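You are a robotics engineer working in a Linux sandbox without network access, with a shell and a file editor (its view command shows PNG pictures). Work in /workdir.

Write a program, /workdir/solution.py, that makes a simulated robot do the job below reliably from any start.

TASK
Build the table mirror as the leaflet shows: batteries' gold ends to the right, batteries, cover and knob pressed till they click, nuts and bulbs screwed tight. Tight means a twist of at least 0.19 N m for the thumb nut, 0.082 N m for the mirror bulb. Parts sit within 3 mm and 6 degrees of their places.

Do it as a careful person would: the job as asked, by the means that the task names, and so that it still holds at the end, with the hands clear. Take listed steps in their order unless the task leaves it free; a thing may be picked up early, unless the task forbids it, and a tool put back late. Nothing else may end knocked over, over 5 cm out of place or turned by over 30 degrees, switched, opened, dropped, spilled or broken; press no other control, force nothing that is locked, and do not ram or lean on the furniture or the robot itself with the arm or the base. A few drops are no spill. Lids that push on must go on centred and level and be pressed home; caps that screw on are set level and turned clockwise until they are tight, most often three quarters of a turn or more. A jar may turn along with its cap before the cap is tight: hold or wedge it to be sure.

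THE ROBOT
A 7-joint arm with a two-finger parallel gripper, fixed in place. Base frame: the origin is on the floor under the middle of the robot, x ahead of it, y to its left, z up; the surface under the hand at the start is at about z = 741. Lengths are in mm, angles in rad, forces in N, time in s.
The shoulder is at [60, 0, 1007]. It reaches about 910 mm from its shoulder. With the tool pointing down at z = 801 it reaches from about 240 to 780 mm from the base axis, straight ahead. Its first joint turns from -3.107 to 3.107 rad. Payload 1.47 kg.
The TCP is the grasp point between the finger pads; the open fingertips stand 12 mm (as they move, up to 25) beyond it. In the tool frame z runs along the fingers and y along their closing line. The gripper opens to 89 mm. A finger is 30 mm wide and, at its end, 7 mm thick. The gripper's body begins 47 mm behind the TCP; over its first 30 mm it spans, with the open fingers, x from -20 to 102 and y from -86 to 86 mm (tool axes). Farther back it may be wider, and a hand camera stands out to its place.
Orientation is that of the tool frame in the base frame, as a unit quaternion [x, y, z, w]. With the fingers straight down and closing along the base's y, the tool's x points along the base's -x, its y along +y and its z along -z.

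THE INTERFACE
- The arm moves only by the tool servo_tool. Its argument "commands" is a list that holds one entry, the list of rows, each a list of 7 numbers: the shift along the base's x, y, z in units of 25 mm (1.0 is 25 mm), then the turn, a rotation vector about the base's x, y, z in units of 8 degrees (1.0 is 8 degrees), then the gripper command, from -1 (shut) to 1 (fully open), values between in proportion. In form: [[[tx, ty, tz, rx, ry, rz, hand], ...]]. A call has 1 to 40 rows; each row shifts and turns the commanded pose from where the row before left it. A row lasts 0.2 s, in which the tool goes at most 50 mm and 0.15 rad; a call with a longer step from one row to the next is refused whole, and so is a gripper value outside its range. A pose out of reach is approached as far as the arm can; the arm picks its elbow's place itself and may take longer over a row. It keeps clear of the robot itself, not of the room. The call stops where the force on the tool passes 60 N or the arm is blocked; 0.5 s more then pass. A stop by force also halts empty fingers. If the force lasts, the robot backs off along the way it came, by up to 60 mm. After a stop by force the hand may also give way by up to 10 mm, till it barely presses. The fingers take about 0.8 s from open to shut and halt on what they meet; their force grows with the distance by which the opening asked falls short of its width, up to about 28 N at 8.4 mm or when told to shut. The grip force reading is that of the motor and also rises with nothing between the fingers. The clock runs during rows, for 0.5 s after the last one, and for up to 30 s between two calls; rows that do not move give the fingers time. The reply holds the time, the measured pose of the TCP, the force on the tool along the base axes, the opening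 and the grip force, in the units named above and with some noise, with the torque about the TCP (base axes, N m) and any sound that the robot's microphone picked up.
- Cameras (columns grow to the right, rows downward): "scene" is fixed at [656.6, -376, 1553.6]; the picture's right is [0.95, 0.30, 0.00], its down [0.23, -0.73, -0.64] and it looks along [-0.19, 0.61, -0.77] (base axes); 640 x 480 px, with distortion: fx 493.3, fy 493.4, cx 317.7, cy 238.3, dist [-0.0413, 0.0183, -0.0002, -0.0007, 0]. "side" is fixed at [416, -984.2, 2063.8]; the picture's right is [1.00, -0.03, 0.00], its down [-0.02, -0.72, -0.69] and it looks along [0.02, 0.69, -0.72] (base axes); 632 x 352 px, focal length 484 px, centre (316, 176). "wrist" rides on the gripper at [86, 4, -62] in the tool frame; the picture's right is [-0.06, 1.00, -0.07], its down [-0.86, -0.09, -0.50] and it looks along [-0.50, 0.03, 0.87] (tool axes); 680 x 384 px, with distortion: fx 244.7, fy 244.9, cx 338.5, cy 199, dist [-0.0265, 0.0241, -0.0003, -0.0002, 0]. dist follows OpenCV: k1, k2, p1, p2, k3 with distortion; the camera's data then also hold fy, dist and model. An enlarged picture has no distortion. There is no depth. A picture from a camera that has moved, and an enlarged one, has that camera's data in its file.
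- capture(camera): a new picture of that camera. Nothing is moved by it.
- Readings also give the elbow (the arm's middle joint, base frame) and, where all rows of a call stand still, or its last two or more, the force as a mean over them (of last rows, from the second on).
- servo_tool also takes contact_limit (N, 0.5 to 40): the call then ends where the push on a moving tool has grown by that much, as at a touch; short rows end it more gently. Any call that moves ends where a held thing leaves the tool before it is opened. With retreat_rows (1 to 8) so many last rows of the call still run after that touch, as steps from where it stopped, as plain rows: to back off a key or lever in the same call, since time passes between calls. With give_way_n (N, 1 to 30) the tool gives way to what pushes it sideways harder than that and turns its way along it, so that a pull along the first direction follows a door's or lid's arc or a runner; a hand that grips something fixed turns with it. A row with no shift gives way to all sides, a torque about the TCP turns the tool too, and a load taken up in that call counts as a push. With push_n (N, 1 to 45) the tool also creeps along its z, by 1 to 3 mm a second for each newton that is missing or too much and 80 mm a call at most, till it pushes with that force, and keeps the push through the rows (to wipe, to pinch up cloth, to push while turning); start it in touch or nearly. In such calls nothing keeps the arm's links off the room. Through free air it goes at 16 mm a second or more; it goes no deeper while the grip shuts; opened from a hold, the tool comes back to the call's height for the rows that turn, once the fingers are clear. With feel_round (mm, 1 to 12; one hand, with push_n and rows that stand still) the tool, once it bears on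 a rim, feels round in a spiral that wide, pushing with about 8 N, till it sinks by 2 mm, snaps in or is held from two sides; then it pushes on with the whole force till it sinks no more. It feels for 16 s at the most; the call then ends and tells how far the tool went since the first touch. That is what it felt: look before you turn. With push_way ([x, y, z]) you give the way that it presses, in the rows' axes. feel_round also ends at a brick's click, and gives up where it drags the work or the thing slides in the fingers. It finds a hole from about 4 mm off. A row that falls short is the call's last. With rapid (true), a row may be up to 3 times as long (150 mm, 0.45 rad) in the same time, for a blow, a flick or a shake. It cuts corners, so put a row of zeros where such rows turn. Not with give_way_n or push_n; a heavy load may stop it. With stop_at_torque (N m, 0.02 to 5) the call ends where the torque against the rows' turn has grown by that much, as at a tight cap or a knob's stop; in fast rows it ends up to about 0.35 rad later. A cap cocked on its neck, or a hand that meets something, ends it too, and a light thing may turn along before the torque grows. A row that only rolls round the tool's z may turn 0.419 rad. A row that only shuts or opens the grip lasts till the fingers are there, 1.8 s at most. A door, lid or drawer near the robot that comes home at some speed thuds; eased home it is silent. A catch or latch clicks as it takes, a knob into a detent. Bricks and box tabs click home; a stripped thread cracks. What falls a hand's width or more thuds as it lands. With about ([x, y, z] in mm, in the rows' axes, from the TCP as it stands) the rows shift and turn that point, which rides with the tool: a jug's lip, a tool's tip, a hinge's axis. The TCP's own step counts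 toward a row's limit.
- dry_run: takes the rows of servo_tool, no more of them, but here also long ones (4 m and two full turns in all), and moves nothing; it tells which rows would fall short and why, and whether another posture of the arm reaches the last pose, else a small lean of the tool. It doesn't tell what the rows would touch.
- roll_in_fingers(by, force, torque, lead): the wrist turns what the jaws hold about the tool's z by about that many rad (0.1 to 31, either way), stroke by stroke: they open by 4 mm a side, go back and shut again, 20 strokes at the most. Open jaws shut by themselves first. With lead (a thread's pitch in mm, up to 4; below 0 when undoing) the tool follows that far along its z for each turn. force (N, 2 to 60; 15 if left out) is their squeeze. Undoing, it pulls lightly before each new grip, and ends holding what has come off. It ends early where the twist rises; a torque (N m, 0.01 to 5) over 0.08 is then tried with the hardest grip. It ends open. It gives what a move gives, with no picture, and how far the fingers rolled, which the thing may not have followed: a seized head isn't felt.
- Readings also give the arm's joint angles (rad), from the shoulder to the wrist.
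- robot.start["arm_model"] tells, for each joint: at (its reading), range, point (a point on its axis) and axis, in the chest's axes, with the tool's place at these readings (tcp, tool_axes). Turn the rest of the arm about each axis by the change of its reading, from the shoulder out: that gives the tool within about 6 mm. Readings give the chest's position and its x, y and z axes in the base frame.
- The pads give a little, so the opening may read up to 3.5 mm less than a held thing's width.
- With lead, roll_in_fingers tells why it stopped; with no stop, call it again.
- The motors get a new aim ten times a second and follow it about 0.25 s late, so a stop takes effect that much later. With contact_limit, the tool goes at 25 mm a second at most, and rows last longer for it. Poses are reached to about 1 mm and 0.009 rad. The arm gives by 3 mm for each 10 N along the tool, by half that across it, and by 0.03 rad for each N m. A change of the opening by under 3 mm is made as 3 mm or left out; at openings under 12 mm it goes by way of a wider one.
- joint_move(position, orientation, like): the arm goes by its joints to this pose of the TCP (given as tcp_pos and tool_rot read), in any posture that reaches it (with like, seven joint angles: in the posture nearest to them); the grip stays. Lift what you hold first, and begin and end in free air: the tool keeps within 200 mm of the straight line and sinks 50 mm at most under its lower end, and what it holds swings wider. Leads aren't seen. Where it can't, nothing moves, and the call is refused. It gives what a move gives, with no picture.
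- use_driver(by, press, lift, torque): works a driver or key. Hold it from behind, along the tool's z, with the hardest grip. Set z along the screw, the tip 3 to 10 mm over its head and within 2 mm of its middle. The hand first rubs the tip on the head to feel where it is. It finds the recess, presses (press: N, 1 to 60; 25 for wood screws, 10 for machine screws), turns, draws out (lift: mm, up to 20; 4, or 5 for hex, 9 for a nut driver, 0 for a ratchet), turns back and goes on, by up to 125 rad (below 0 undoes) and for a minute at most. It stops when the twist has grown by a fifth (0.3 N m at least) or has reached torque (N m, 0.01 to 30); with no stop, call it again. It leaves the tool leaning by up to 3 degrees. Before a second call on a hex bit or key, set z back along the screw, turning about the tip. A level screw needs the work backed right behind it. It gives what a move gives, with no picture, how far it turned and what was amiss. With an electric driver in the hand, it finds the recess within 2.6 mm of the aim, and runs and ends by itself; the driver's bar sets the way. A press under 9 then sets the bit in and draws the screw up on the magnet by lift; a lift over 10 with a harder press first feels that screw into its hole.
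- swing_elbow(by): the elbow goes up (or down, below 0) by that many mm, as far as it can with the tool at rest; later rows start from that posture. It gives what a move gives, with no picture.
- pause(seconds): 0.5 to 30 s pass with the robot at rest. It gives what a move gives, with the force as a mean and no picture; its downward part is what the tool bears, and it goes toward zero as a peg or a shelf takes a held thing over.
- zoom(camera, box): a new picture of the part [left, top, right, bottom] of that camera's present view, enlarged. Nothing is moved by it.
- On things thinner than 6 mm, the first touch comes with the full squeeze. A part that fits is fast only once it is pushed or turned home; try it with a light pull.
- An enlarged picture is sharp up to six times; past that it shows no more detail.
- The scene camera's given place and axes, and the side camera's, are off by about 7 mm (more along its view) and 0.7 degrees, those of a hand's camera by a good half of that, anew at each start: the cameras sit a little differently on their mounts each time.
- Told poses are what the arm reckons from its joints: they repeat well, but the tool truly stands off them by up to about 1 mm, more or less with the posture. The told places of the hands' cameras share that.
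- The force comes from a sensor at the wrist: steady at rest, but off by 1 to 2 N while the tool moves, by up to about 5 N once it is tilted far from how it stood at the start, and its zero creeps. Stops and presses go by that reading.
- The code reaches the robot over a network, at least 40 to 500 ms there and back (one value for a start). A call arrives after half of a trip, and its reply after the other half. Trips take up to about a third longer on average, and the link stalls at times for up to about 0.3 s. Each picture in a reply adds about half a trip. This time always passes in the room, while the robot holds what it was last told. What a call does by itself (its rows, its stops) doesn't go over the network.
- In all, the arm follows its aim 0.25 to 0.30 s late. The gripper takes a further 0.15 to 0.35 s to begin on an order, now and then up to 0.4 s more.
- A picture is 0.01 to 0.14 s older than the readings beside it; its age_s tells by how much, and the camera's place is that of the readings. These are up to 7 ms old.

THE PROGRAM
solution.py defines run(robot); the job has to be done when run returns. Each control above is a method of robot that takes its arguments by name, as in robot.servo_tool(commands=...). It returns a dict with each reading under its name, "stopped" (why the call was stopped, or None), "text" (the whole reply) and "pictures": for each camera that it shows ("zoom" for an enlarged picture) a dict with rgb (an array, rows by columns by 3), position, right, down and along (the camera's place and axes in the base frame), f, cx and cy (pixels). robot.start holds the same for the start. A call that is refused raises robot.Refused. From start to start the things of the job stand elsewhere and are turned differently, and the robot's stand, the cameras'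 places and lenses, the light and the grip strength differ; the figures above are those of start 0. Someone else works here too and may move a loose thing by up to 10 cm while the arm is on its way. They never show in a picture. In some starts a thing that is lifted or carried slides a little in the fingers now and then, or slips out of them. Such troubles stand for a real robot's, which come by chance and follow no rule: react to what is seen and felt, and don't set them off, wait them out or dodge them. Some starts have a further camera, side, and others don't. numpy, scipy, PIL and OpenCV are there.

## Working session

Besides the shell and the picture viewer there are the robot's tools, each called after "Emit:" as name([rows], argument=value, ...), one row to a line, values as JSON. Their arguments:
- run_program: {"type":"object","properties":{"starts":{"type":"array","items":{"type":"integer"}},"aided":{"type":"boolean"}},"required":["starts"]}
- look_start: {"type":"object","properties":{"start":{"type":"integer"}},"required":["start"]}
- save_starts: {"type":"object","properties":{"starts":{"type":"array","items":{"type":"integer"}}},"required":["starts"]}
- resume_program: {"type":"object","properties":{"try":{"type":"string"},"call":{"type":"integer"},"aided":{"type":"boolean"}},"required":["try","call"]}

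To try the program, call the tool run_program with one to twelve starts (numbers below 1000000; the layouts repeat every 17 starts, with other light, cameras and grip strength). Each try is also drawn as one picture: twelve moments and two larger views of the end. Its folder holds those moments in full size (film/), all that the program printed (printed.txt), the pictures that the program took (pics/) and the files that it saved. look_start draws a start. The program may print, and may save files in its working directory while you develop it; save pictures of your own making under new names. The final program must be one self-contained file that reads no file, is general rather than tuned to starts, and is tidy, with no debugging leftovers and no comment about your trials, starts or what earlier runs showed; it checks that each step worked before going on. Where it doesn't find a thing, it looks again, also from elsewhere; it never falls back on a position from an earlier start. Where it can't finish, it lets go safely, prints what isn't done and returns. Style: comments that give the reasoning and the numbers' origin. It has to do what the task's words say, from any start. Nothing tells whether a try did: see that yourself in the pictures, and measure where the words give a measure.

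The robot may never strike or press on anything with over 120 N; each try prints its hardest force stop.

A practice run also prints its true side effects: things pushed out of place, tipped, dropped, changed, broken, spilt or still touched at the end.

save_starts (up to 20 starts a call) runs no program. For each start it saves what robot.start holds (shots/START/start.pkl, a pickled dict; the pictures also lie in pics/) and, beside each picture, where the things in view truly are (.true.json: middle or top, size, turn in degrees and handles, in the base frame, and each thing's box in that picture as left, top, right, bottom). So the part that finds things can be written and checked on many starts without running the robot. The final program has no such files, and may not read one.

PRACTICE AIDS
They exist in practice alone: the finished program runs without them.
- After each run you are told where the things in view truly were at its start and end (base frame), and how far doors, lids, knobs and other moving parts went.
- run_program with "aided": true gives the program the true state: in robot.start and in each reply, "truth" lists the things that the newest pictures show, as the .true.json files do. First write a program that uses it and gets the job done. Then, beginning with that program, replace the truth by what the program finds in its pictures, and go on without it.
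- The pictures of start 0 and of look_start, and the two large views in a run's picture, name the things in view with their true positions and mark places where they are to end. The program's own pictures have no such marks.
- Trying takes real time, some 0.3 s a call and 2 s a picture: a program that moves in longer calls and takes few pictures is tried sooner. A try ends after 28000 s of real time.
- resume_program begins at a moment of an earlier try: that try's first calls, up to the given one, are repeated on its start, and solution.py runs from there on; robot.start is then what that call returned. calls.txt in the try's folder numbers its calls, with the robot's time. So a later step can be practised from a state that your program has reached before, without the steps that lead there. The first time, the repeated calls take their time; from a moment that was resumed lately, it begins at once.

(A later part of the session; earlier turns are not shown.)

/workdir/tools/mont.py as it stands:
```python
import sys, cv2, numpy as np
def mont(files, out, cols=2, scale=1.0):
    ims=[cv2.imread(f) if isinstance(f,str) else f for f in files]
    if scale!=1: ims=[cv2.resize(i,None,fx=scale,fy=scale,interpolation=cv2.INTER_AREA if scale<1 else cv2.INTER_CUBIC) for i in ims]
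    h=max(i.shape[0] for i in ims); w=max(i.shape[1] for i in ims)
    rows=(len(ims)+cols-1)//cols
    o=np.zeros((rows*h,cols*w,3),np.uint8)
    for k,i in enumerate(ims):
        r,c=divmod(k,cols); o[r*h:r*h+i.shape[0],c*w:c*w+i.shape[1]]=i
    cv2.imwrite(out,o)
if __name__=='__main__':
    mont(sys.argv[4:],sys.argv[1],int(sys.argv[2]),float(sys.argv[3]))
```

```bash
cd /workdir && ls -la . src tools tmp runs shots | head -150
```

```text
.:
total 48
drwxr-xr-x  9 agent agent 4096 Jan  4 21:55 .
drwxr-xr-x 22 root  root  4096 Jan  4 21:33 ..
drwxr-xr-x  2 agent agent 4096 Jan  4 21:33 pics
drwxr-xr-x 11 agent agent 4096 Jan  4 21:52 runs
drwxr-xr-x 22 agent agent 4096 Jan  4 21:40 shots
-rw-r--r--  1 agent agent 5234 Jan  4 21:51 solution.py
drwxr-xr-x  2 agent agent 4096 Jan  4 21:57 src
drwxr-xr-x  3 agent agent 4096 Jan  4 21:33 start0
drwxr-xr-x  2 agent agent 4096 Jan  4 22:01 tmp
drwxr-xr-x  2 agent agent 4096 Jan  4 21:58 tools

runs:
total 44
drwxr-xr-x 11 agent agent 4096 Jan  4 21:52 .
drwxr-xr-x  9 agent agent 4096 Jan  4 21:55 ..
drwxr-xr-x  4 agent agent 4096 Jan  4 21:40 002_start0
drwxr-xr-x  4 agent agent 4096 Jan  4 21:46 003_start0
drwxr-xr-x  4 agent agent 4096 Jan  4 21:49 004_start0
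drwxr-xr-x  4 agent agent 4096 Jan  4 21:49 004_start1
drwxr-xr-x  4 agent agent 4096 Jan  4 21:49 004_start3
drwxr-xr-x  4 agent agent 4096 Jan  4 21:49 004_start6
drwxr-xr-x  4 agent agent 4096 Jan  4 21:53 005_start0
drwxr-xr-x  4 agent agent 4096 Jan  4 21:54 005_start1
drwxr-xr-x  4 agent agent 4096 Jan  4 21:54 005_start6

shots:
total 88
drwxr-xr-x 22 agent agent 4096 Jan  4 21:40 .
drwxr-xr-x  9 agent agent 4096 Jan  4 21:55 ..
drwxr-xr-x  3 agent agent 4096 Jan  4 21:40 0
drwxr-xr-x  3 agent agent 4096 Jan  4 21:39 1
drwxr-xr-x  3 agent agent 4096 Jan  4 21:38 10
drwxr-xr-x  3 agent agent 4096 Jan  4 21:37 11
drwxr-xr-x  3 agent agent 4096 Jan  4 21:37 12
drwxr-xr-x  3 agent agent 4096 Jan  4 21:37 13
drwxr-xr-x  3 agent agent 4096 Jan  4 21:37 14
drwxr-xr-x  3 agent agent 4096 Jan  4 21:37 15
drwxr-xr-x  3 agent agent 4096 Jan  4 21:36 16
drwxr-xr-x  3 agent agent 4096 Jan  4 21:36 17
drwxr-xr-x  3 agent agent 4096 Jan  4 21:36 18
drwxr-xr-x  3 agent agent 4096 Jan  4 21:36 19
drwxr-xr-x  3 agent agent 4096 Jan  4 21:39 2
drwxr-xr-x  3 agent agent 4096 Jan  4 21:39 3
drwxr-xr-x  3 agent agent 4096 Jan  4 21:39 4
drwxr-xr-x  3 agent agent 4096 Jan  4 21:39 5
drwxr-xr-x  3 agent agent 4096 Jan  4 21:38 6
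drwxr-xr-x  3 agent agent 4096 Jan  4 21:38 7
drwxr-xr-x  3 agent agent 4096 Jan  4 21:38 8
drwxr-xr-x  3 agent agent 4096 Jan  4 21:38 9

src:
total 40
drwxr-xr-x 2 agent agent  4096 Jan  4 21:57 .
drwxr-xr-x 9 agent agent  4096 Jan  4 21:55 ..
-rw-r--r-- 1 agent agent  4711 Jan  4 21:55 a_geometry.py
-rw-r--r-- 1 agent agent 14879 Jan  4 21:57 b_vision.py
-rw-r--r-- 1 agent agent  6831 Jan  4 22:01 c_shapes.py

tmp:
total 7488
drwxr-xr-x 2 agent agent    4096 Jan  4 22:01 .
drwxr-xr-x 9 agent agent    4096 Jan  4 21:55 ..
-rw-r--r-- 1 agent agent 1878949 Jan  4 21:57 a.png
-rw-r--r-- 1 agent agent 2076409 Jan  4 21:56 b.png
-rw-r--r-- 1 agent agent     362 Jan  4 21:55 cal0.pkl
-rw-r--r-- 1 agent agent    1805 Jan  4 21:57 cal1.pkl
-rw-r--r-- 1 agent agent 3685049 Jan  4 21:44 leaf.png
-rw-r--r-- 1 agent agent    1087 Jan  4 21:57 t1.py
-rw-r--r-- 1 agent agent    1940 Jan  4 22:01 t2.py

tools:
total 44
drwxr-xr-x 2 agent agent 4096 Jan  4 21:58 .
drwxr-xr-x 9 agent agent 4096 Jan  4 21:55 ..
-rw-r--r-- 1 agent agent 2113 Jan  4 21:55 ba0.py
-rw-r--r-- 1 agent agent 1871 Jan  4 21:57 dev.py
-rw-r--r-- 1 agent agent 2392 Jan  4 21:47 explib.py
-rw-r--r-- 1 agent agent  987 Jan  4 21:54 ext.py
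-rw-r--r-- 1 agent agent  730 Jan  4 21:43 leaf.py
-rw-r--r-- 1 agent agent  635 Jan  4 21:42 mont.py
-rw-r--r-- 1 agent agent 1541 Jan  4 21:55 ortho.py
-rw-r--r-- 1 agent agent 2713 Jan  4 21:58 refine.py
-rw-r--r-- 1 agent agent  425 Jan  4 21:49 show.py
```

```bash
cd /workdir && cat src/a_geometry.py src/b_vision.py
```

```text
import itertools

import cv2
import numpy as np
from scipy.spatial.transform import Rotation

# ---------------------------------------------------------------------------
# Geometry. Poses are 4 x 4 matrices; lengths are in mm and angles in rad.
# ---------------------------------------------------------------------------

X, Y, Z = np.eye(3)


def unit(v):
    v = np.asarray(v, float)
    return v / np.maximum(np.linalg.norm(v, axis=-1, keepdims=True), 1e-12)


def wrap(angle):
    return (angle + np.pi) % (2 * np.pi) - np.pi


def heading(v):
    return float(np.arctan2(v[1], v[0]))


def level(angle):
    """The horizontal unit vector with this heading."""
    return np.array([np.cos(angle), np.sin(angle), 0.0])


def pose(axes=np.eye(3), at=(0, 0, 0)):
    T = np.eye(4)
    T[:3, :3], T[:3, 3] = axes, at
    return T


def shift(by):
    return pose(at=by)


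def turn(rotvec):
    return pose(Rotation.from_rotvec(rotvec).as_matrix())


def frame(z, x, at=(0, 0, 0)):
    """The pose with this z axis whose x axis is as near as can be to x."""
    z = unit(z)
    y = unit(np.cross(z, x))
    return pose(np.c_[np.cross(y, z), y, z], at)


def inverse(T):
    return pose(T[:3, :3].T, -T[:3, 3] @ T[:3, :3])


def put(T, points):
    return np.asarray(points, float) @ T[:3, :3].T + T[:3, 3]


def turn_between(A, B):
    """The rotation vector, in the base's axes, that takes pose A to pose B."""
    return Rotation.from_matrix(B[:3, :3] @ A[:3, :3].T).as_rotvec()


def angle_between(a, b):
    return float(np.arccos(np.clip(unit(a) @ unit(b), -1, 1)))


def gap(A, B):
    return float(np.linalg.norm(A[:3, 3] - B[:3, 3]))


class Solids:
    """A set of boxes and cylinders (axis z), for clearances and sight lines."""

    def __init__(self, poses=(), halves=(), rounds=()):
        self.T = np.reshape(poses, (-1, 4, 4))
        self.half = np.reshape(halves, (-1, 3)).astype(float)
        self.round = np.array(rounds, bool)

    @staticmethod
    def box(xs, ys, zs):
        span = np.array([xs, ys, zs], float)
        return Solids(shift(span.mean(1)), np.ptp(span, axis=1) / 2, [False])

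    @staticmethod
    def cylinder(radius, zs, at=(0, 0)):
        return Solids(shift([*at, np.mean(zs)]), [radius, radius, np.ptp(zs) / 2], [True])

    def __add__(self, other):
        return Solids(np.r_[self.T, other.T], np.r_[self.half, other.half], np.r_[self.round, other.round])

    def placed(self, T, scale=1.0):
        scaled = self.T.copy()
        scaled[:, :3, 3] *= scale
        return Solids(T @ scaled, self.half * scale, self.round)

    def near(self, point, reach):
        keep = self._distances([point])[:, 0] < reach
        return Solids(self.T[keep], self.half[keep], self.round[keep])

    def _local(self, points):
        return (np.asarray(points, float)[None] - self.T[:, None, :3, 3]) @ self.T[:, :3, :3]

    def _distances(self, points):
        q = np.abs(self._local(points))
        q[self.round, :, 0] = np.hypot(q[self.round, :, 0], q[self.round, :, 1])
        q[self.round, :, 1] = 0
        q -= self.half[:, None]
        return np.linalg.norm(np.maximum(q, 0), axis=2) + np.minimum(q.max(2), 0)

    def distance(self, points):
        """Signed distance from each point to the nearest solid."""
        return self._distances(points).min(0, initial=1e3)

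    def hide(self, eye, points, grow):
        """Which points lie behind a solid, as seen from eye, if the solids are larger by grow."""
        o = self._local([eye])
        d = self._local(points) - o + 1e-9
        half = np.maximum(self.half + grow, 1e-3)[:, None]
        a, b = (-half - o) / d, (half - o) / d
        enter, leave = np.minimum(a, b).max(2), np.maximum(a, b).min(2)
        o, d, radius = o[self.round, :, :2], d[self.round, :, :2], half[self.round, :, 0]
        dd, od = (d * d).sum(2), (o * d).sum(2)
        root = np.sqrt(np.maximum(od ** 2 - dd * ((o * o).sum(2) - radius ** 2), 0))
        enter[self.round] = np.maximum(enter[self.round], (-od - root) / dd)
        leave[self.round] = np.minimum(leave[self.round], (-od + root) / dd)
        return ((enter < leave) & (enter < 1) & (enter > 0)).any(0)

    def skin(self, step):
        """Points on the surfaces, about step apart."""
        parts = []
        for T, half, is_round in zip(self.T, self.half, self.round):
            ticks = [np.linspace(-1, 1, int(np.ceil(2 * h / step)) + 1) for h in half]
            q = np.stack(np.meshgrid(*ticks), -1).reshape(-1, 3)
            q = q[np.abs(q).max(1) == 1]
            if is_round:
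                q[:, :2] = unit(q[:, :2]) * np.abs(q[:, :2]).max(1, keepdims=True)
            parts.append(put(T, q * half))
        return np.concatenate(parts)
# ---------------------------------------------------------------------------
# Seeing: every pose is measured by laying a model's edges on the pictures.
# ---------------------------------------------------------------------------

ANY, WHITE, PINK, WARM, DARK, RED, GREEN, STEEL, GLASS = range(9)


def above(value, limit, width):
    """A soft step from 0 to 1 at limit."""
    return 0.5 + 0.5 * np.tanh((value - limit) / width)


def likeness(rgb, colour):
    """How well white-balanced pixels match a colour, from 0 to 1.

    Ratios of channels are used, since the exposure changes with every picture.
    As (log r/g, log g/b) the table is near (-0.28, 0.32), wood (0.2, 0.55),
    brass (0.2, 0.9) and the pink plastic (0.3 to 0.7, 0).
    """
    log = np.log(np.maximum(rgb, 0) + 6)
    a, b, value = log[..., 0] - log[..., 1], log[..., 1] - log[..., 2], rgb.max(-1)
    if colour == WHITE:
        return above(0.13, np.abs(a - 0.01), 0.04) * above(0.22, np.abs(b), 0.06) * above(value, 70, 20)
    if colour == PINK:
        return above(a, 0.11, 0.04) * above(0.42 * a + 0.06, b, 0.06) * above(value, 40, 12)
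    if colour == WARM:
        return above(b, np.maximum(0.42 * a + 0.1, 0.26), 0.06) * above(a, -0.04, 0.05)
    if colour == DARK:
        return above(75, value, 20) * above(0.3, b, 0.1) * above(0.2, np.abs(a), 0.07)
    if colour == RED:
        return above(a, 0.6, 0.2) * above(0.5 * a, b, 0.1)
    if colour == GREEN:
        return above(-0.11, a, 0.04) * above(b, 0.1, 0.05)
    if colour == STEEL:
        return above(a, -0.14, 0.06)
    if colour == GLASS:
        return above(0.09, b, 0.04) * above(0.05, a, 0.04) * above(value, 70, 20)
    return np.ones(rgb.shape[:-1], np.float32)


class Lens:
    """What is known of the wrist camera: its seat on the tool and its colour cast."""

    def __init__(self, told_seat):
        self.told_seat = told_seat
        self.seat = told_seat.copy()
        self.balance = np.ones(3, np.float32)


def camera_pose(picture):
    axes = np.c_[picture["right"], picture["down"], picture["along"]]
    return pose(Rotation.from_matrix(axes).as_matrix(), picture["position"])


class View:
    """An enlarged, and therefore undistorted, picture of the wrist camera."""

    def __init__(self, picture, lens, width):
        self.lens, self.width, self.f = lens, width, picture["f"]
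        self.rgb = cv2.GaussianBlur(np.float32(picture["rgb"]), (0, 0), 0.8)
        self.size = np.array(self.rgb.shape[1::-1])
        self.centre = np.array([picture["cx"], picture["cy"]]) - 0.5    # pixel centres at whole numbers
        self.told = camera_pose(picture)

    @property
    def tool(self):
        return self.told @ inverse(self.lens.told_seat)

    @property
    def T(self):
        return self.tool @ self.lens.seat

    @property
    def eye(self):
        return self.T[:3, 3]

    def project(self, points):
        q = put(inverse(self.T), points)
        return self.f * q[..., :2] / np.maximum(q[..., 2:], 1) + self.centre

    def holds(self, uv, margin=1):
        return ((uv >= margin) & (uv < self.size - 1 - margin)).all(-1)

    def on_plane(self, uv, height):
        """Where the sight lines through these pixels meet a horizontal plane."""
        xy = (np.asarray(uv, float) - self.centre) / self.f
        rays = np.concatenate([xy, np.ones_like(xy[..., :1])], -1) @ self.T[:3, :3].T
        return self.eye + rays * (height - self.eye[2]) / np.minimum(rays[..., 2:], -0.05)

    def colours(self, uv):
        """White-balanced colours at a two-dimensional array of pixel places."""
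        return cv2.remap(self.rgb, np.float32(uv), None, cv2.INTER_LINEAR,
                         borderMode=cv2.BORDER_REPLICATE) * self.lens.balance

    def hand(self):
        return hand_solids(self.width, with_camera=False).placed(self.tool)


class Shape:
    """A thing's model at the nominal size: its solids and the edges that show.

    An edge has the normals of its two faces. It is an outline where just one of
    them faces the camera and a crease where both do. A mark (paint, a hole's
    rim) has its face's normal and the way from its colour outwards.
    """

    def __init__(self):
        self.solids = Solids()
        self.lines, self.rings, self.cones = [], [], []

    def line(self, a, b, first, second, colour, mark=False):
        self.lines.append((np.array(a, float), np.array(b, float), first, second, colour, mark))

    def block(self, xs, ys, zs, colour=None, corner=0.0, solid=True):
        """A box; with rounded corners its upright edges are left out."""
        if solid:
            self.solids += Solids.box(xs, ys, zs)
        if colour is None:
            return
        span = np.array([xs, ys, zs], float)
        for k in range(2 if corner else 3):
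            i, j = (k + 1) % 3, (k + 2) % 3
            for p, q in itertools.product((0, 1), repeat=2):
                ends = np.zeros((2, 3))
                ends[:, i], ends[:, j], ends[:, k] = span[i, p], span[j, q], span[k] + [corner, -corner]
                self.line(*ends, np.eye(3)[i] * (2 * p - 1), np.eye(3)[j] * (2 * q - 1), colour)

    def patch(self, xs, ys, z, colour):
        """A rectangular mark on a face that looks up."""
        for k in (0, 1):
            self.line((xs[k], ys[0], z), (xs[k], ys[1], z), Z, X * (2 * k - 1), colour, True)
            self.line((xs[0], ys[k], z), (xs[1], ys[k], z), Z, Y * (2 * k - 1), colour, True)

    def hole(self, radius, z, at=(0, 0)):
        self.rings.append((np.array([*at, z], float), radius, (0, 1), (1, 0), ANY, True))

    def lathe(self, profile, colour, at=(0, 0), smooth=False, solid=True):
        """A turned body; its profile lists (radius, z) from the foot up."""
        profile = np.array(profile, float)
        normals = unit(np.diff(profile, axis=0) @ [[0, -1], [1, 0]])
        normals = np.r_[[[0, -1]], normals, [[0, 1]]]
        for k, (radius, z) in enumerate(profile):
            if radius:
                self.rings.append((np.array([*at, z]), radius, *normals[k:k + 2], colour, None if smooth else False))
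        for low, high, normal in zip(profile, profile[1:], normals[1:]):
            if high[1] > low[1]:
                self.cones.append((np.array([*at, 0.0]), low, high, normal, colour))
                if solid:
                    self.solids += Solids.cylinder((low[0] + high[0]) / 2, (low[1], high[1]), at)

    def edges(self, eye, step):
        """Points on the edges that face eye, with tangent, outward way, colour and weight."""
        found = []

        def add(points, tangents, first, second, colour, mark):
            sight = unit(eye - points)
            one, two = (sight * first).sum(1), (sight * second).sum(1)
            crease = (one > 0.05) & (two > 0.05) & (mark is False)
            keep = one > 0.2 if mark else crease | ((one > 0) != (two > 0))
            rows = np.zeros((len(points), 11))
            rows[:, :3], rows[:, 3:6], rows[:, 6:9] = points, tangents, second if mark else first + second
            rows[:, 9], rows[:, 10] = np.where(crease, ANY, colour), np.where(crease, 0.4, 1)
            found.append(rows[keep])

        def along(a, b):
            count = max(1, int(np.linalg.norm(b - a) / step))
            return a + (np.arange(count)[:, None] + 0.5) / count * (b - a)

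        for a, b, *rest in self.lines:
            add(along(a, b), unit(b - a), *rest)
        for centre, radius, first, second, *rest in self.rings:
            angles = np.linspace(0, 2 * np.pi, max(12, int(6.3 * radius / step)), endpoint=False)
            out = np.c_[np.cos(angles), np.sin(angles), 0 * angles]
            add(centre + radius * out, np.cross(Z, out), out * first[0] + Z * first[1],
                out * second[0] + Z * second[1], *rest)
        for foot, low, high, normal, colour in self.cones:
            # A cone's outline lies where its normal is square to the sight line.
            e = eye - foot
            cosine = (normal[0] * low[0] - normal[1] * (e[2] - low[1])) / (normal[0] * np.hypot(*e[:2]) + 1e-9)
            for side in (-1, 1) if abs(cosine) < 0.98 else ():
                out = level(heading(e) + side * np.arccos(cosine))
                a, b = foot + out * low[0] + Z * low[1], foot + out * high[0] + Z * high[1]
                add(along(a, b), unit(b - a), unit(eye - a), out * normal[0] + Z * normal[1], colour, True)
        return np.concatenate(found)


class Thing:
    """A thing of some kind, with its pose and size factor."""

    def __init__(self, kind, T, scale):
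        self.kind, self.shape, self.T, self.scale = kind, SHAPES[kind], T, scale

    def at(self, *point):
        """A point given in the nominal model's axes, in the base frame."""
        return put(self.T, np.array(point, float) * self.scale)

    def solids(self):
        return self.shape.solids.placed(self.T, self.scale)

    def moved(self, T):
        return Thing(self.kind, T, self.scale)


def all_solids(things):
    return sum((thing.solids() for thing in things), Solids())


class Edges:
    """A thing's visible edge points in one view, each with the picture's edges near it."""

    def __init__(self, thing, view, reach, others):
        self.view = view
        eye = view.eye
        own = thing.solids()
        mm_per_px = max(own.distance([eye])[0], 40) / view.f
        rows = thing.shape.edges(put(inverse(thing.T), eye) / thing.scale, 5 * mm_per_px)
        rows = rows[view.holds(view.project(put(thing.T, rows[:, :3] * thing.scale)), 4)]
        rows = rows[::len(rows) // 700 + 1]
        points = put(thing.T, rows[:, :3] * thing.scale)
        # Edge points lie on their own solids: they are tested from a little way off them.
        lifted = points + 0.8 * unit(rows[:, 6:9]) @ thing.T[:3, :3].T + 2 * unit(eye - points)
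        seen = ~(own.hide(eye, lifted, -0.4) | others.hide(eye, lifted, 0.2) | view.hand().hide(eye, points, 1.2))
        rows, points = rows[seen], points[seen]
        self.model, self.weight, self.count = rows[:, :3], rows[:, 10], len(rows)
        if not self.count:
            return
        self.uv = view.project(points)
        tangent = unit(view.project(points + 0.1 * rows[:, 3:6] @ thing.T[:3, :3].T) - self.uv)
        outward = view.project(points + 0.1 * rows[:, 6:9] @ thing.T[:3, :3].T) - self.uv
        self.normal = tangent @ [[0, -1], [1, 0]]
        self.normal *= np.where((self.normal * outward).sum(1) < 0, -1, 1)[:, None]
        self.mm = put(inverse(view.T), points)[:, 2] / view.f
        self._search(tangent, rows[:, 9].astype(int), int(np.clip(reach / np.median(self.mm), 3, 60)))

    def _search(self, tangent, colours, reach):
        """Rate each colour step along the normals, the more if the right colour ends there."""
        ticks = np.arange(-reach - 3, reach + 4)
        uv = self.uv[:, None] + ticks[:, None] * self.normal[:, None]
        rgb = sum(self.view.colours(uv + k * tangent[:, None]) for k in (-1.5, 0, 1.5)) / 3
        slope = np.sqrt(rgb[:, 2:] + 8) - np.sqrt(rgb[:, :-2] + 8)
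        grey = slope.mean(2, keepdims=True)
        step = np.linalg.norm(grey + 3 * (slope - grey), axis=2)    # a shadow changes the grey alone
        left, middle, right = step[:, 1:-3], step[:, 2:-2], step[:, 3:-1]
        peak = (middle >= left) & (middle > right) & (middle > 0.3) & self.view.holds(uv[:, 3:-3])
        self.offset = ticks[3:-3] + 0.5 * (right - left) / np.maximum(2 * middle - left - right, 1e-6) * peak
        self.rating = peak * middle / (middle + 1.2)
        for colour in set(colours) - {ANY}:
            match = likeness(rgb[colours == colour], colour)
            self.rating[colours == colour] *= (0.08 + 0.92 * match[:, 1:-5]) * (1 - 0.75 * match[:, 5:-1])
        self.rating[colours == ANY] *= 0.7

    def compare(self, thing, spread):
        """Each point's miss in mm from its likeliest edge, that edge's rating, and the way of the miss."""
        T = self.view.T
        q = put(inverse(T) @ thing.T, self.model * thing.scale)
        now = ((self.view.f * q[:, :2] / q[:, 2:] + self.view.centre - self.uv) * self.normal).sum(1)
        miss = (self.offset - now[:, None]) * self.mm[:, None]
        rating = self.rating * np.exp(-0.5 * (miss / np.maximum(spread, 0.8 * self.mm)[:, None]) ** 2)
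        best = np.arange(self.count), rating.argmax(1)
        way = np.c_[self.normal, -(self.normal * q[:, :2]).sum(1) / q[:, 2]] @ T[:3, :3].T
        return miss[best], rating[best], way


def fit(thing, views, reach, slide, tilt, others=Solids(), pivot=(0, 0, 0), resize=0.0, reseat=False):
    """Move a thing till its edges lie on those of the views; return the share that do.

    reach is how far off it may be. slide and tilt are how sure its pose is
    beforehand along and about its own axes (standard deviations, at pivot),
    resize the same for its size. With reseat the camera's seat is fitted too:
    it is told to about 5 mm and 0.008 rad.
    """
    lens = views[0].lens
    doubt = np.r_[np.ones(3) * slide, np.ones(3) * tilt, resize, np.repeat([5, 0.008], 3) * reseat]
    gone, pivot, share = np.zeros(13), np.array(pivot, float), 0.0
    for search in (reach, max(reach / 3, 0.9), 0.9)[:3 if reach > 2.7 else 2]:
        sets = [edges for view in views if (edges := Edges(thing, view, search, others)).count > 3]
        if not sets:
            return 0.0
        for spread in np.maximum(search * np.array([0.6, 0.5, 0.4, 0.3, 0.22, 0.22]), 0.25):
            normal_matrix, pull = np.eye(13), -gone
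            for edges in sets:
                miss, rating, way = edges.compare(thing, spread)
                own, arm = way @ thing.T[:3, :3], (edges.model - pivot) * thing.scale
                seen = way @ edges.view.T[:3, :3]
                sight = put(inverse(edges.view.T) @ thing.T, edges.model * thing.scale)
                J = np.c_[own, np.cross(arm, own), (arm * own).sum(1), -seen, -np.cross(sight, seen)] * doubt
                # Errors of neighbouring points go together: a view counts as 40 points at the most.
                error = np.maximum(spread, edges.mm) / 2
                weight = rating * edges.weight * min(1, 40 / edges.count) / error ** 2
                normal_matrix += J.T @ (J * weight[:, None])
                pull = pull + J.T @ (miss * weight)
            change = np.linalg.solve(normal_matrix, pull)
            gone += change
            change *= doubt
            thing.T = thing.T @ shift(pivot * thing.scale + change[:3]) @ turn(change[3:6])
            thing.scale *= 1 + change[6]
            thing.T = thing.T @ shift(-pivot * thing.scale)
            lens.seat = lens.seat @ shift(change[7:10]) @ turn(change[10:])
        met = sum((edges.weight * np.minimum(edges.compare(thing, 0.45)[1] / 0.2, 1)).sum() for edges in sets)
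        share = met / sum(edges.weight.sum() for edges in sets)
    return float(share)
```

```bash
cd /workdir && cat src/c_shapes.py tools/dev.py tools/explib.py
```

```text
# ---------------------------------------------------------------------------
# Models. The kit's measures are those of the leaflet's plan view and of
# close-ups, for a base 260 mm long; all parts share one size factor.
# ---------------------------------------------------------------------------

DECK = 31.0                   # the base's top face
ROD_X, ROD_Y, ROD_TOP = 100.0, 44.0, 192.5
WELL_Y, CELL_PITCH = -26.0, 28.0
PLUS_X = 42.0                 # the red marks, at the batteries' gold ends
CUP_AT, KNOB_AT = (-85.0, -30.0), (85.0, -30.0)
SHAFT_TOP = 43.0
PILLAR_TOP, PANE_TOP = 130.0, 124.0
BAR_TOP, SOCKET_TOP, SOCKET_PITCH = 16.0, 29.5, 52.0
NUT_TOP, KNOB_TOP, CUP_TOP, COVER_TOP, BULB_TOP = 14.2, 17.0, 55.0, 14.0, 62.0
CELL_RADIUS, CELL_HALF, BULB_RADIUS = 7.0, 24.3, 14.0
TRAY_FLOOR, RIM_TOP, RACK_TOP = 5.0, 15.5, 20.0


def base_shape():
    shape = Shape()
    shape.block((-130, 130), (-70, 70), (3.3, DECK - 0.2), WHITE, corner=14, solid=False)
    wx, wy = 26.5, (WELL_Y - 31.2, WELL_Y + 31.2)
    for xs, ys in (((-130, -wx), (-70, 70)), ((wx, 130), (-70, 70)), ((-wx, wx), (-70, wy[0])), ((-wx, wx), (wy[1], 70))):
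        shape.block(xs, ys, (0, DECK))
    shape.block((-wx, wx), wy, (0, 10))
    for k, side in enumerate((-1, 1)):
        shape.line((side * wx, wy[0], DECK), (side * wx, wy[1], DECK), Z, -side * X, ANY)
        shape.line((-wx, wy[k], DECK), (wx, wy[k], DECK), Z, -side * Y, ANY)
        y = WELL_Y + side * CELL_PITCH / 2
        for a, b in ((3.2, 0.6), (0.6, 3.2)):
            shape.patch((PLUS_X - a, PLUS_X + a), (y - b, y + b), DECK, RED)
        shape.lathe([(4, DECK + 6), (4, ROD_TOP - 1.7), (2.9, ROD_TOP)], STEEL, (side * ROD_X, ROD_Y), smooth=True)
        xs = sorted((side * 84.3, side * 112))
        shape.patch(xs, (ROD_Y - 10.6, ROD_Y + 10.6), DECK + 4.7, ANY)
    shape.hole(20.5, DECK + 7, CUP_AT)
    shape.hole(23.4, DECK + 7, CUP_AT)
    shape.lathe([(3, DECK), (3, SHAFT_TOP - 1), (2.2, SHAFT_TOP)], ANY, KNOB_AT)
    return shape


def turned_shape(profile, colour, bore=0.0, smooth=False):
    shape = Shape()
    shape.lathe(profile, colour, smooth=smooth)
    if bore:
        shape.hole(bore, profile[-1][1])
    return shape


def battery_shape():
    """Its z runs from the middle to the gold end."""
    shape = Shape()
    shape.lathe([(CELL_RADIUS, -CELL_HALF), (CELL_RADIUS, 9.3)], DARK, smooth=True)
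    shape.rings.pop()
    shape.rings.append((9.3 * Z, CELL_RADIUS, (1, 0), (0, 1), DARK, True))
    shape.lathe([(CELL_RADIUS, 9.3), (CELL_RADIUS, CELL_HALF)], ANY, smooth=True)
    shape.rings.pop(-2)
    return shape


def cover_shape():
    shape = Shape()
    shape.block((-32, 32), (-36, 36), (1.3, 2.6), PINK, corner=4, solid=False)
    shape.block((-32, 32), (-36, 36), (0, 2.6))
    shape.block((-16, 16), (-6, 6), (2.6, COVER_TOP))
    return shape


def pillar_shape():
    """Its z is the bore's axis and its x points out of the groove."""
    shape = Shape()
    shape.block((-11, 15), (-10, 10), (0, PILLAR_TOP), PINK)
    shape.lines = [line for line in shape.lines if not (line[0][0] == line[1][0] == 15 and line[0][1] != line[1][1])]
    for side in (-1, 1):
        shape.line((15, side * 4.2, PILLAR_TOP), (15, side * 10, PILLAR_TOP), X, Z, PINK)
        shape.line((15, side * 2.6, 0), (15, side * 10, 0), X, -Z, PINK)
        shape.line((15, side * 2.6, 0), (15, side * 2.6, PILLAR_TOP - 8), X, side * Y, ANY, True)
    shape.hole(4.6, PILLAR_TOP)
    return shape


def pane_shape():
    """Its faces mirror the room, so only the bluish rims are of use."""
    shape = Shape()
    shape.block((-91.5, 91.5), (-2, 2), (0, PANE_TOP))
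    shape.patch((-91.5, 91.5), (-2, 2), PANE_TOP, GLASS)
    for x, y in itertools.product((-1, 1), repeat=2):
        shape.line((91.5 * x, 2 * y, 0), (91.5 * x, 2 * y, PANE_TOP), x * X, y * Y, ANY)
    return shape


def bar_shape():
    shape = Shape()
    shape.block((-118, 118), (-16, 16), (0, BAR_TOP), WHITE)
    for side in (-1, 1):
        shape.hole(4.5, BAR_TOP, (side * ROD_X, 0))
    for k in (-1, 0, 1):
        shape.lathe([(11.3, BAR_TOP), (11.3, SOCKET_TOP - 0.6), (10.7, SOCKET_TOP)], ANY, (k * SOCKET_PITCH, 0))
        shape.hole(6.7, SOCKET_TOP, (k * SOCKET_PITCH, 0))
    return shape


def tray_shape(fittings):
    shape = Shape()
    shape.block((-135, 135), (-115, 115), (0, RIM_TOP), WARM, corner=14, solid=False)
    shape.block((-135, 135), (-115, 115), (0, TRAY_FLOOR))
    for side in (-1, 1):
        shape.block(sorted((side * 130, side * 135)), (-115, 115), (0, RIM_TOP))
        shape.block((-135, 135), sorted((side * 110, side * 115)), (0, RIM_TOP))
    if fittings:
        shape.block((-100, 100), (58, 92), (TRAY_FLOOR, RACK_TOP), ANY)
        for x, y in itertools.product((-92, -58), (-30, -75)):
            shape.block((x - 3, x + 3), (y - 7.5, y + 7.5), (TRAY_FLOOR, 9))
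            for side in (-9, 9):
                shape.block((x - 3, x + 3), (y + side - 1.5, y + side + 1.5), (TRAY_FLOOR, 12.5), ANY)
    return shape


SHAPES = {
    "base": base_shape(), "battery": battery_shape(), "cover": cover_shape(), "pillar": pillar_shape(),
    "pane": pane_shape(), "bar": bar_shape(), "tray": tray_shape(False), "fitted tray": tray_shape(True),
    "nut": turned_shape([(13.4, 4.3), (13.4, NUT_TOP - 0.5), (12.9, NUT_TOP)], ANY, 4.3),
    "knob": turned_shape([(15, 0), (15, KNOB_TOP - 1), (14, KNOB_TOP)], PINK),
    "cup": turned_shape([(19.9, 1), (19.9, CUP_TOP - 0.5), (19.4, CUP_TOP)], ANY, 16.8),
    "bulb": turned_shape([(11.5, 12.5), (14, 16.5), (14, 24.5), (15.2, 33), (15.2, 49), (13, 55.5), (8, 60.5),
                          (0, 63)], WHITE, smooth=True),
}
SHAPES["bulb"].lathe([(5, 0), (6.3, 2), (6.3, 12.5)], ANY, smooth=True)


def fingertip(width):
    """How far the fingertips stand beyond the TCP: they swing on links of 55 mm."""
    return float(np.sqrt(55.0 ** 2 - (width / 2 - 8.9) ** 2) - 30.0)


def hand_solids(width, with_camera=True):
    """The hand in the tool's axes: finger plates, their ribs and links, the body and the camera."""
    tip, solids = fingertip(width), Solids()
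    for side in (-1, 1):
        for x, inner, outer, back, front in ((16, 0, 7, 40, 0), (8, 7, 13.5, 42, 8), (13, 2, 17.5, 56, 40),
                                             (6, 15, 33, 70, 50), (6, 30, 51 - width / 9, 90, 60)):
            ys = side * (width / 2 + inner), side * (width / 2 + outer)
            solids += Solids.box((-x, x), ys, (tip - back, tip - front))
    solids += Solids.box((-22, 31), (-52, 52), (-80, -47)) + Solids.box((-38, 38), (-52, 52), (-160, -80))
    if with_camera:
        solids += Solids.box((-56, -32), (-22, 22), (-122, -80)) + Solids.cylinder(45, (-260, -160))
        solids += Solids.box((73, 113), (-19, 19), (-102, -58)) + Solids.box((36, 80), (-7, 7), (-130, -88))
    return solids
"""loads src/*.py into this namespace, plus drawing helpers"""
import glob,pickle,sys,time,os
sys.path.insert(0,'/workdir/tools')
from mont import mont
for _f in sorted(glob.glob('/workdir/src/[a-y]_*.py')): exec(compile(open(_f).read(),_f,'exec'))
np.set_printoptions(precision=2,suppress=True,linewidth=170)
def load_shots(run,st,lens=None):
    d=pickle.load(open(f'/workdir/runs/{run}_start{st}/shots.pkl','rb'))
    if lens is None:
        rel=[inverse(pose(sh['R'],sh['p']))@camera_pose(sh['pic']) for sh in d['shots']]
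        lens=Lens(pose(Rotation.from_matrix([r[:3,:3] for r in rel]).mean().as_matrix(),np.mean([r[:3,3] for r in rel],0)))
    V=[]
    for sh in d['shots']:
        p=dict(sh['pic']); p['rgb']=cv2.imdecode(p['rgb'],1); v=View(p,lens,sh['width']); v.tag=sh['tag']; V.append(v)
    return d,lens,V
def draw(view,things,others=None,spread=0.45):
    im=np.clip(255*(view.rgb*view.lens.balance/255)**0.8,0,255).astype(np.uint8)[:,:,::-1].copy()
    for t in things:
        e=Edges(t,view,1.0,others if others is not None else all_solids([o for o in things if o is not t]))
        if not e.count: continue
        miss,r,_=e.compare(t,spread)
        for uv,k in zip(e.uv,r): cv2.circle(im,tuple(np.round(uv*4).astype(int)),4,(0,255,0) if k>0.12 else (0,0,255),-1,cv2.LINE_AA,2)
    return im
def truth_things(tr,s=None):
    s=s or tr[0]['size'][0]/260; out=[]
    for t in tr:
        k=t['name'].split()[-1]; yaw=np.radians(t['yaw']); c=np.array(t['centre']); T=frame(Z,level(yaw),[c[0],c[1],t['foot_top_z'][0]])
        if k=='leaflet': continue
        if k=='tray' and 'bulb' in t['name']: k='fitted tray'
        if k=='pillar': T=T@shift([-2*s,0,0])
        if k=='battery': T=frame(level(yaw),Z,c)
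        if k=='bulb' and t['tilt']>45: T=frame(level(yaw-np.pi/2),Z,c)@shift([0,0,-31*s])
        out.append(Thing(k,T,s))
    return out
import numpy as np, time, pickle
from scipy.spatial.transform import Rotation as Rot
def down(yaw):
    # tool x (camera side) points along heading yaw
    x=np.array([np.cos(yaw),np.sin(yaw),0]); z=np.array([0,0,-1.]); return np.c_[x,np.cross(z,x),z]
class A:
    def __init__(s,robot):
        s.r=robot; s.last=robot.start; s.g=1.0; s.log=[]
    @property
    def p(s): return np.array(s.last['tcp_pos'])
    @property
    def R(s): return Rot.from_quat(s.last['tool_rot']).as_matrix()
    def rows(s,rows,**k):
        r=s.r.servo_tool(commands=[[list(map(float,x)) for x in rows]],**k); s.last=r; return r
    def go(s,p,R=None,g=None,v=30,w=0.12,**k):
        if g is not None: s.g=g
        R=s.R if R is None else R
        d=np.array(p)-s.p; rv=Rot.from_matrix(R@s.R.T).as_rotvec()
        n=int(max(1,np.ceil(np.linalg.norm(d)/v),np.ceil(np.linalg.norm(rv)/w)))
        rows=[list(d/n/25)+list(rv/n/np.radians(8))+[s.g]]*n
        while rows:
            r=s.rows(rows[:40],**k); rows=rows[40:]
            if r['stopped']: break
        return r
import cv2
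def wrap(a): return (a+np.pi)%(2*np.pi)-np.pi
class B(A):
    def __init__(s,robot):
        super().__init__(robot)
        w=robot.start['pictures'].get('wrist') or robot.capture(camera='wrist')['pictures']['wrist']
        s.w=w; s.cR=s.R.T@np.c_[w['right'],w['down'],w['along']]; s.cp=s.R.T@(w['position']-s.p); s.shots=[]
    def zoom(s,c,rad,tag=''):
        q=(s.R@s.cR).T@(np.array(c,float)-s.p-s.R@s.cp); w=s.w
        u=w['f']*q[0]/q[2]+w['cx']; v=w['f']*q[1]/q[2]+w['cy']; h=w['f']*rad/q[2]
        box=[max(0,u-h*1.77),max(0,v-h),min(680,u+h*1.77),min(384,v+h)]
        try: z=s.r.zoom(camera='wrist',box=[float(b) for b in box])['pictures']['zoom']
        except s.r.Refused as e: print('refused',tag,box,e); return
        z=dict(z); z['rgb']=cv2.imencode('.png',z['rgb'])[1]
        s.shots.append(dict(tag=tag,pic=z,p=s.p,R=s.R,q=s.last['joint angles'],width=s.last['width']))
    def jm(s,p,R):
        az=np.arctan2(p[1],p[0]-60); yaw=np.arctan2(R[1,0],R[0,0])
        s.last=s.r.joint_move(position=list(map(float,p)),orientation=list(Rot.from_matrix(R).as_quat()),like=[az,0,0,1.8,0,1.3,float(np.clip(wrap(az-yaw),-3,3))])
    def view(s,c,q7,z,ang=0.3):
        az=np.arctan2(c[1],c[0]-60); yaw=az-q7; R=down(yaw)
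        p=np.array([c[0],c[1],z])+R[:,0]*((z+62-c[2])*np.tan(ang)-86)
        s.jm(p,R)
```

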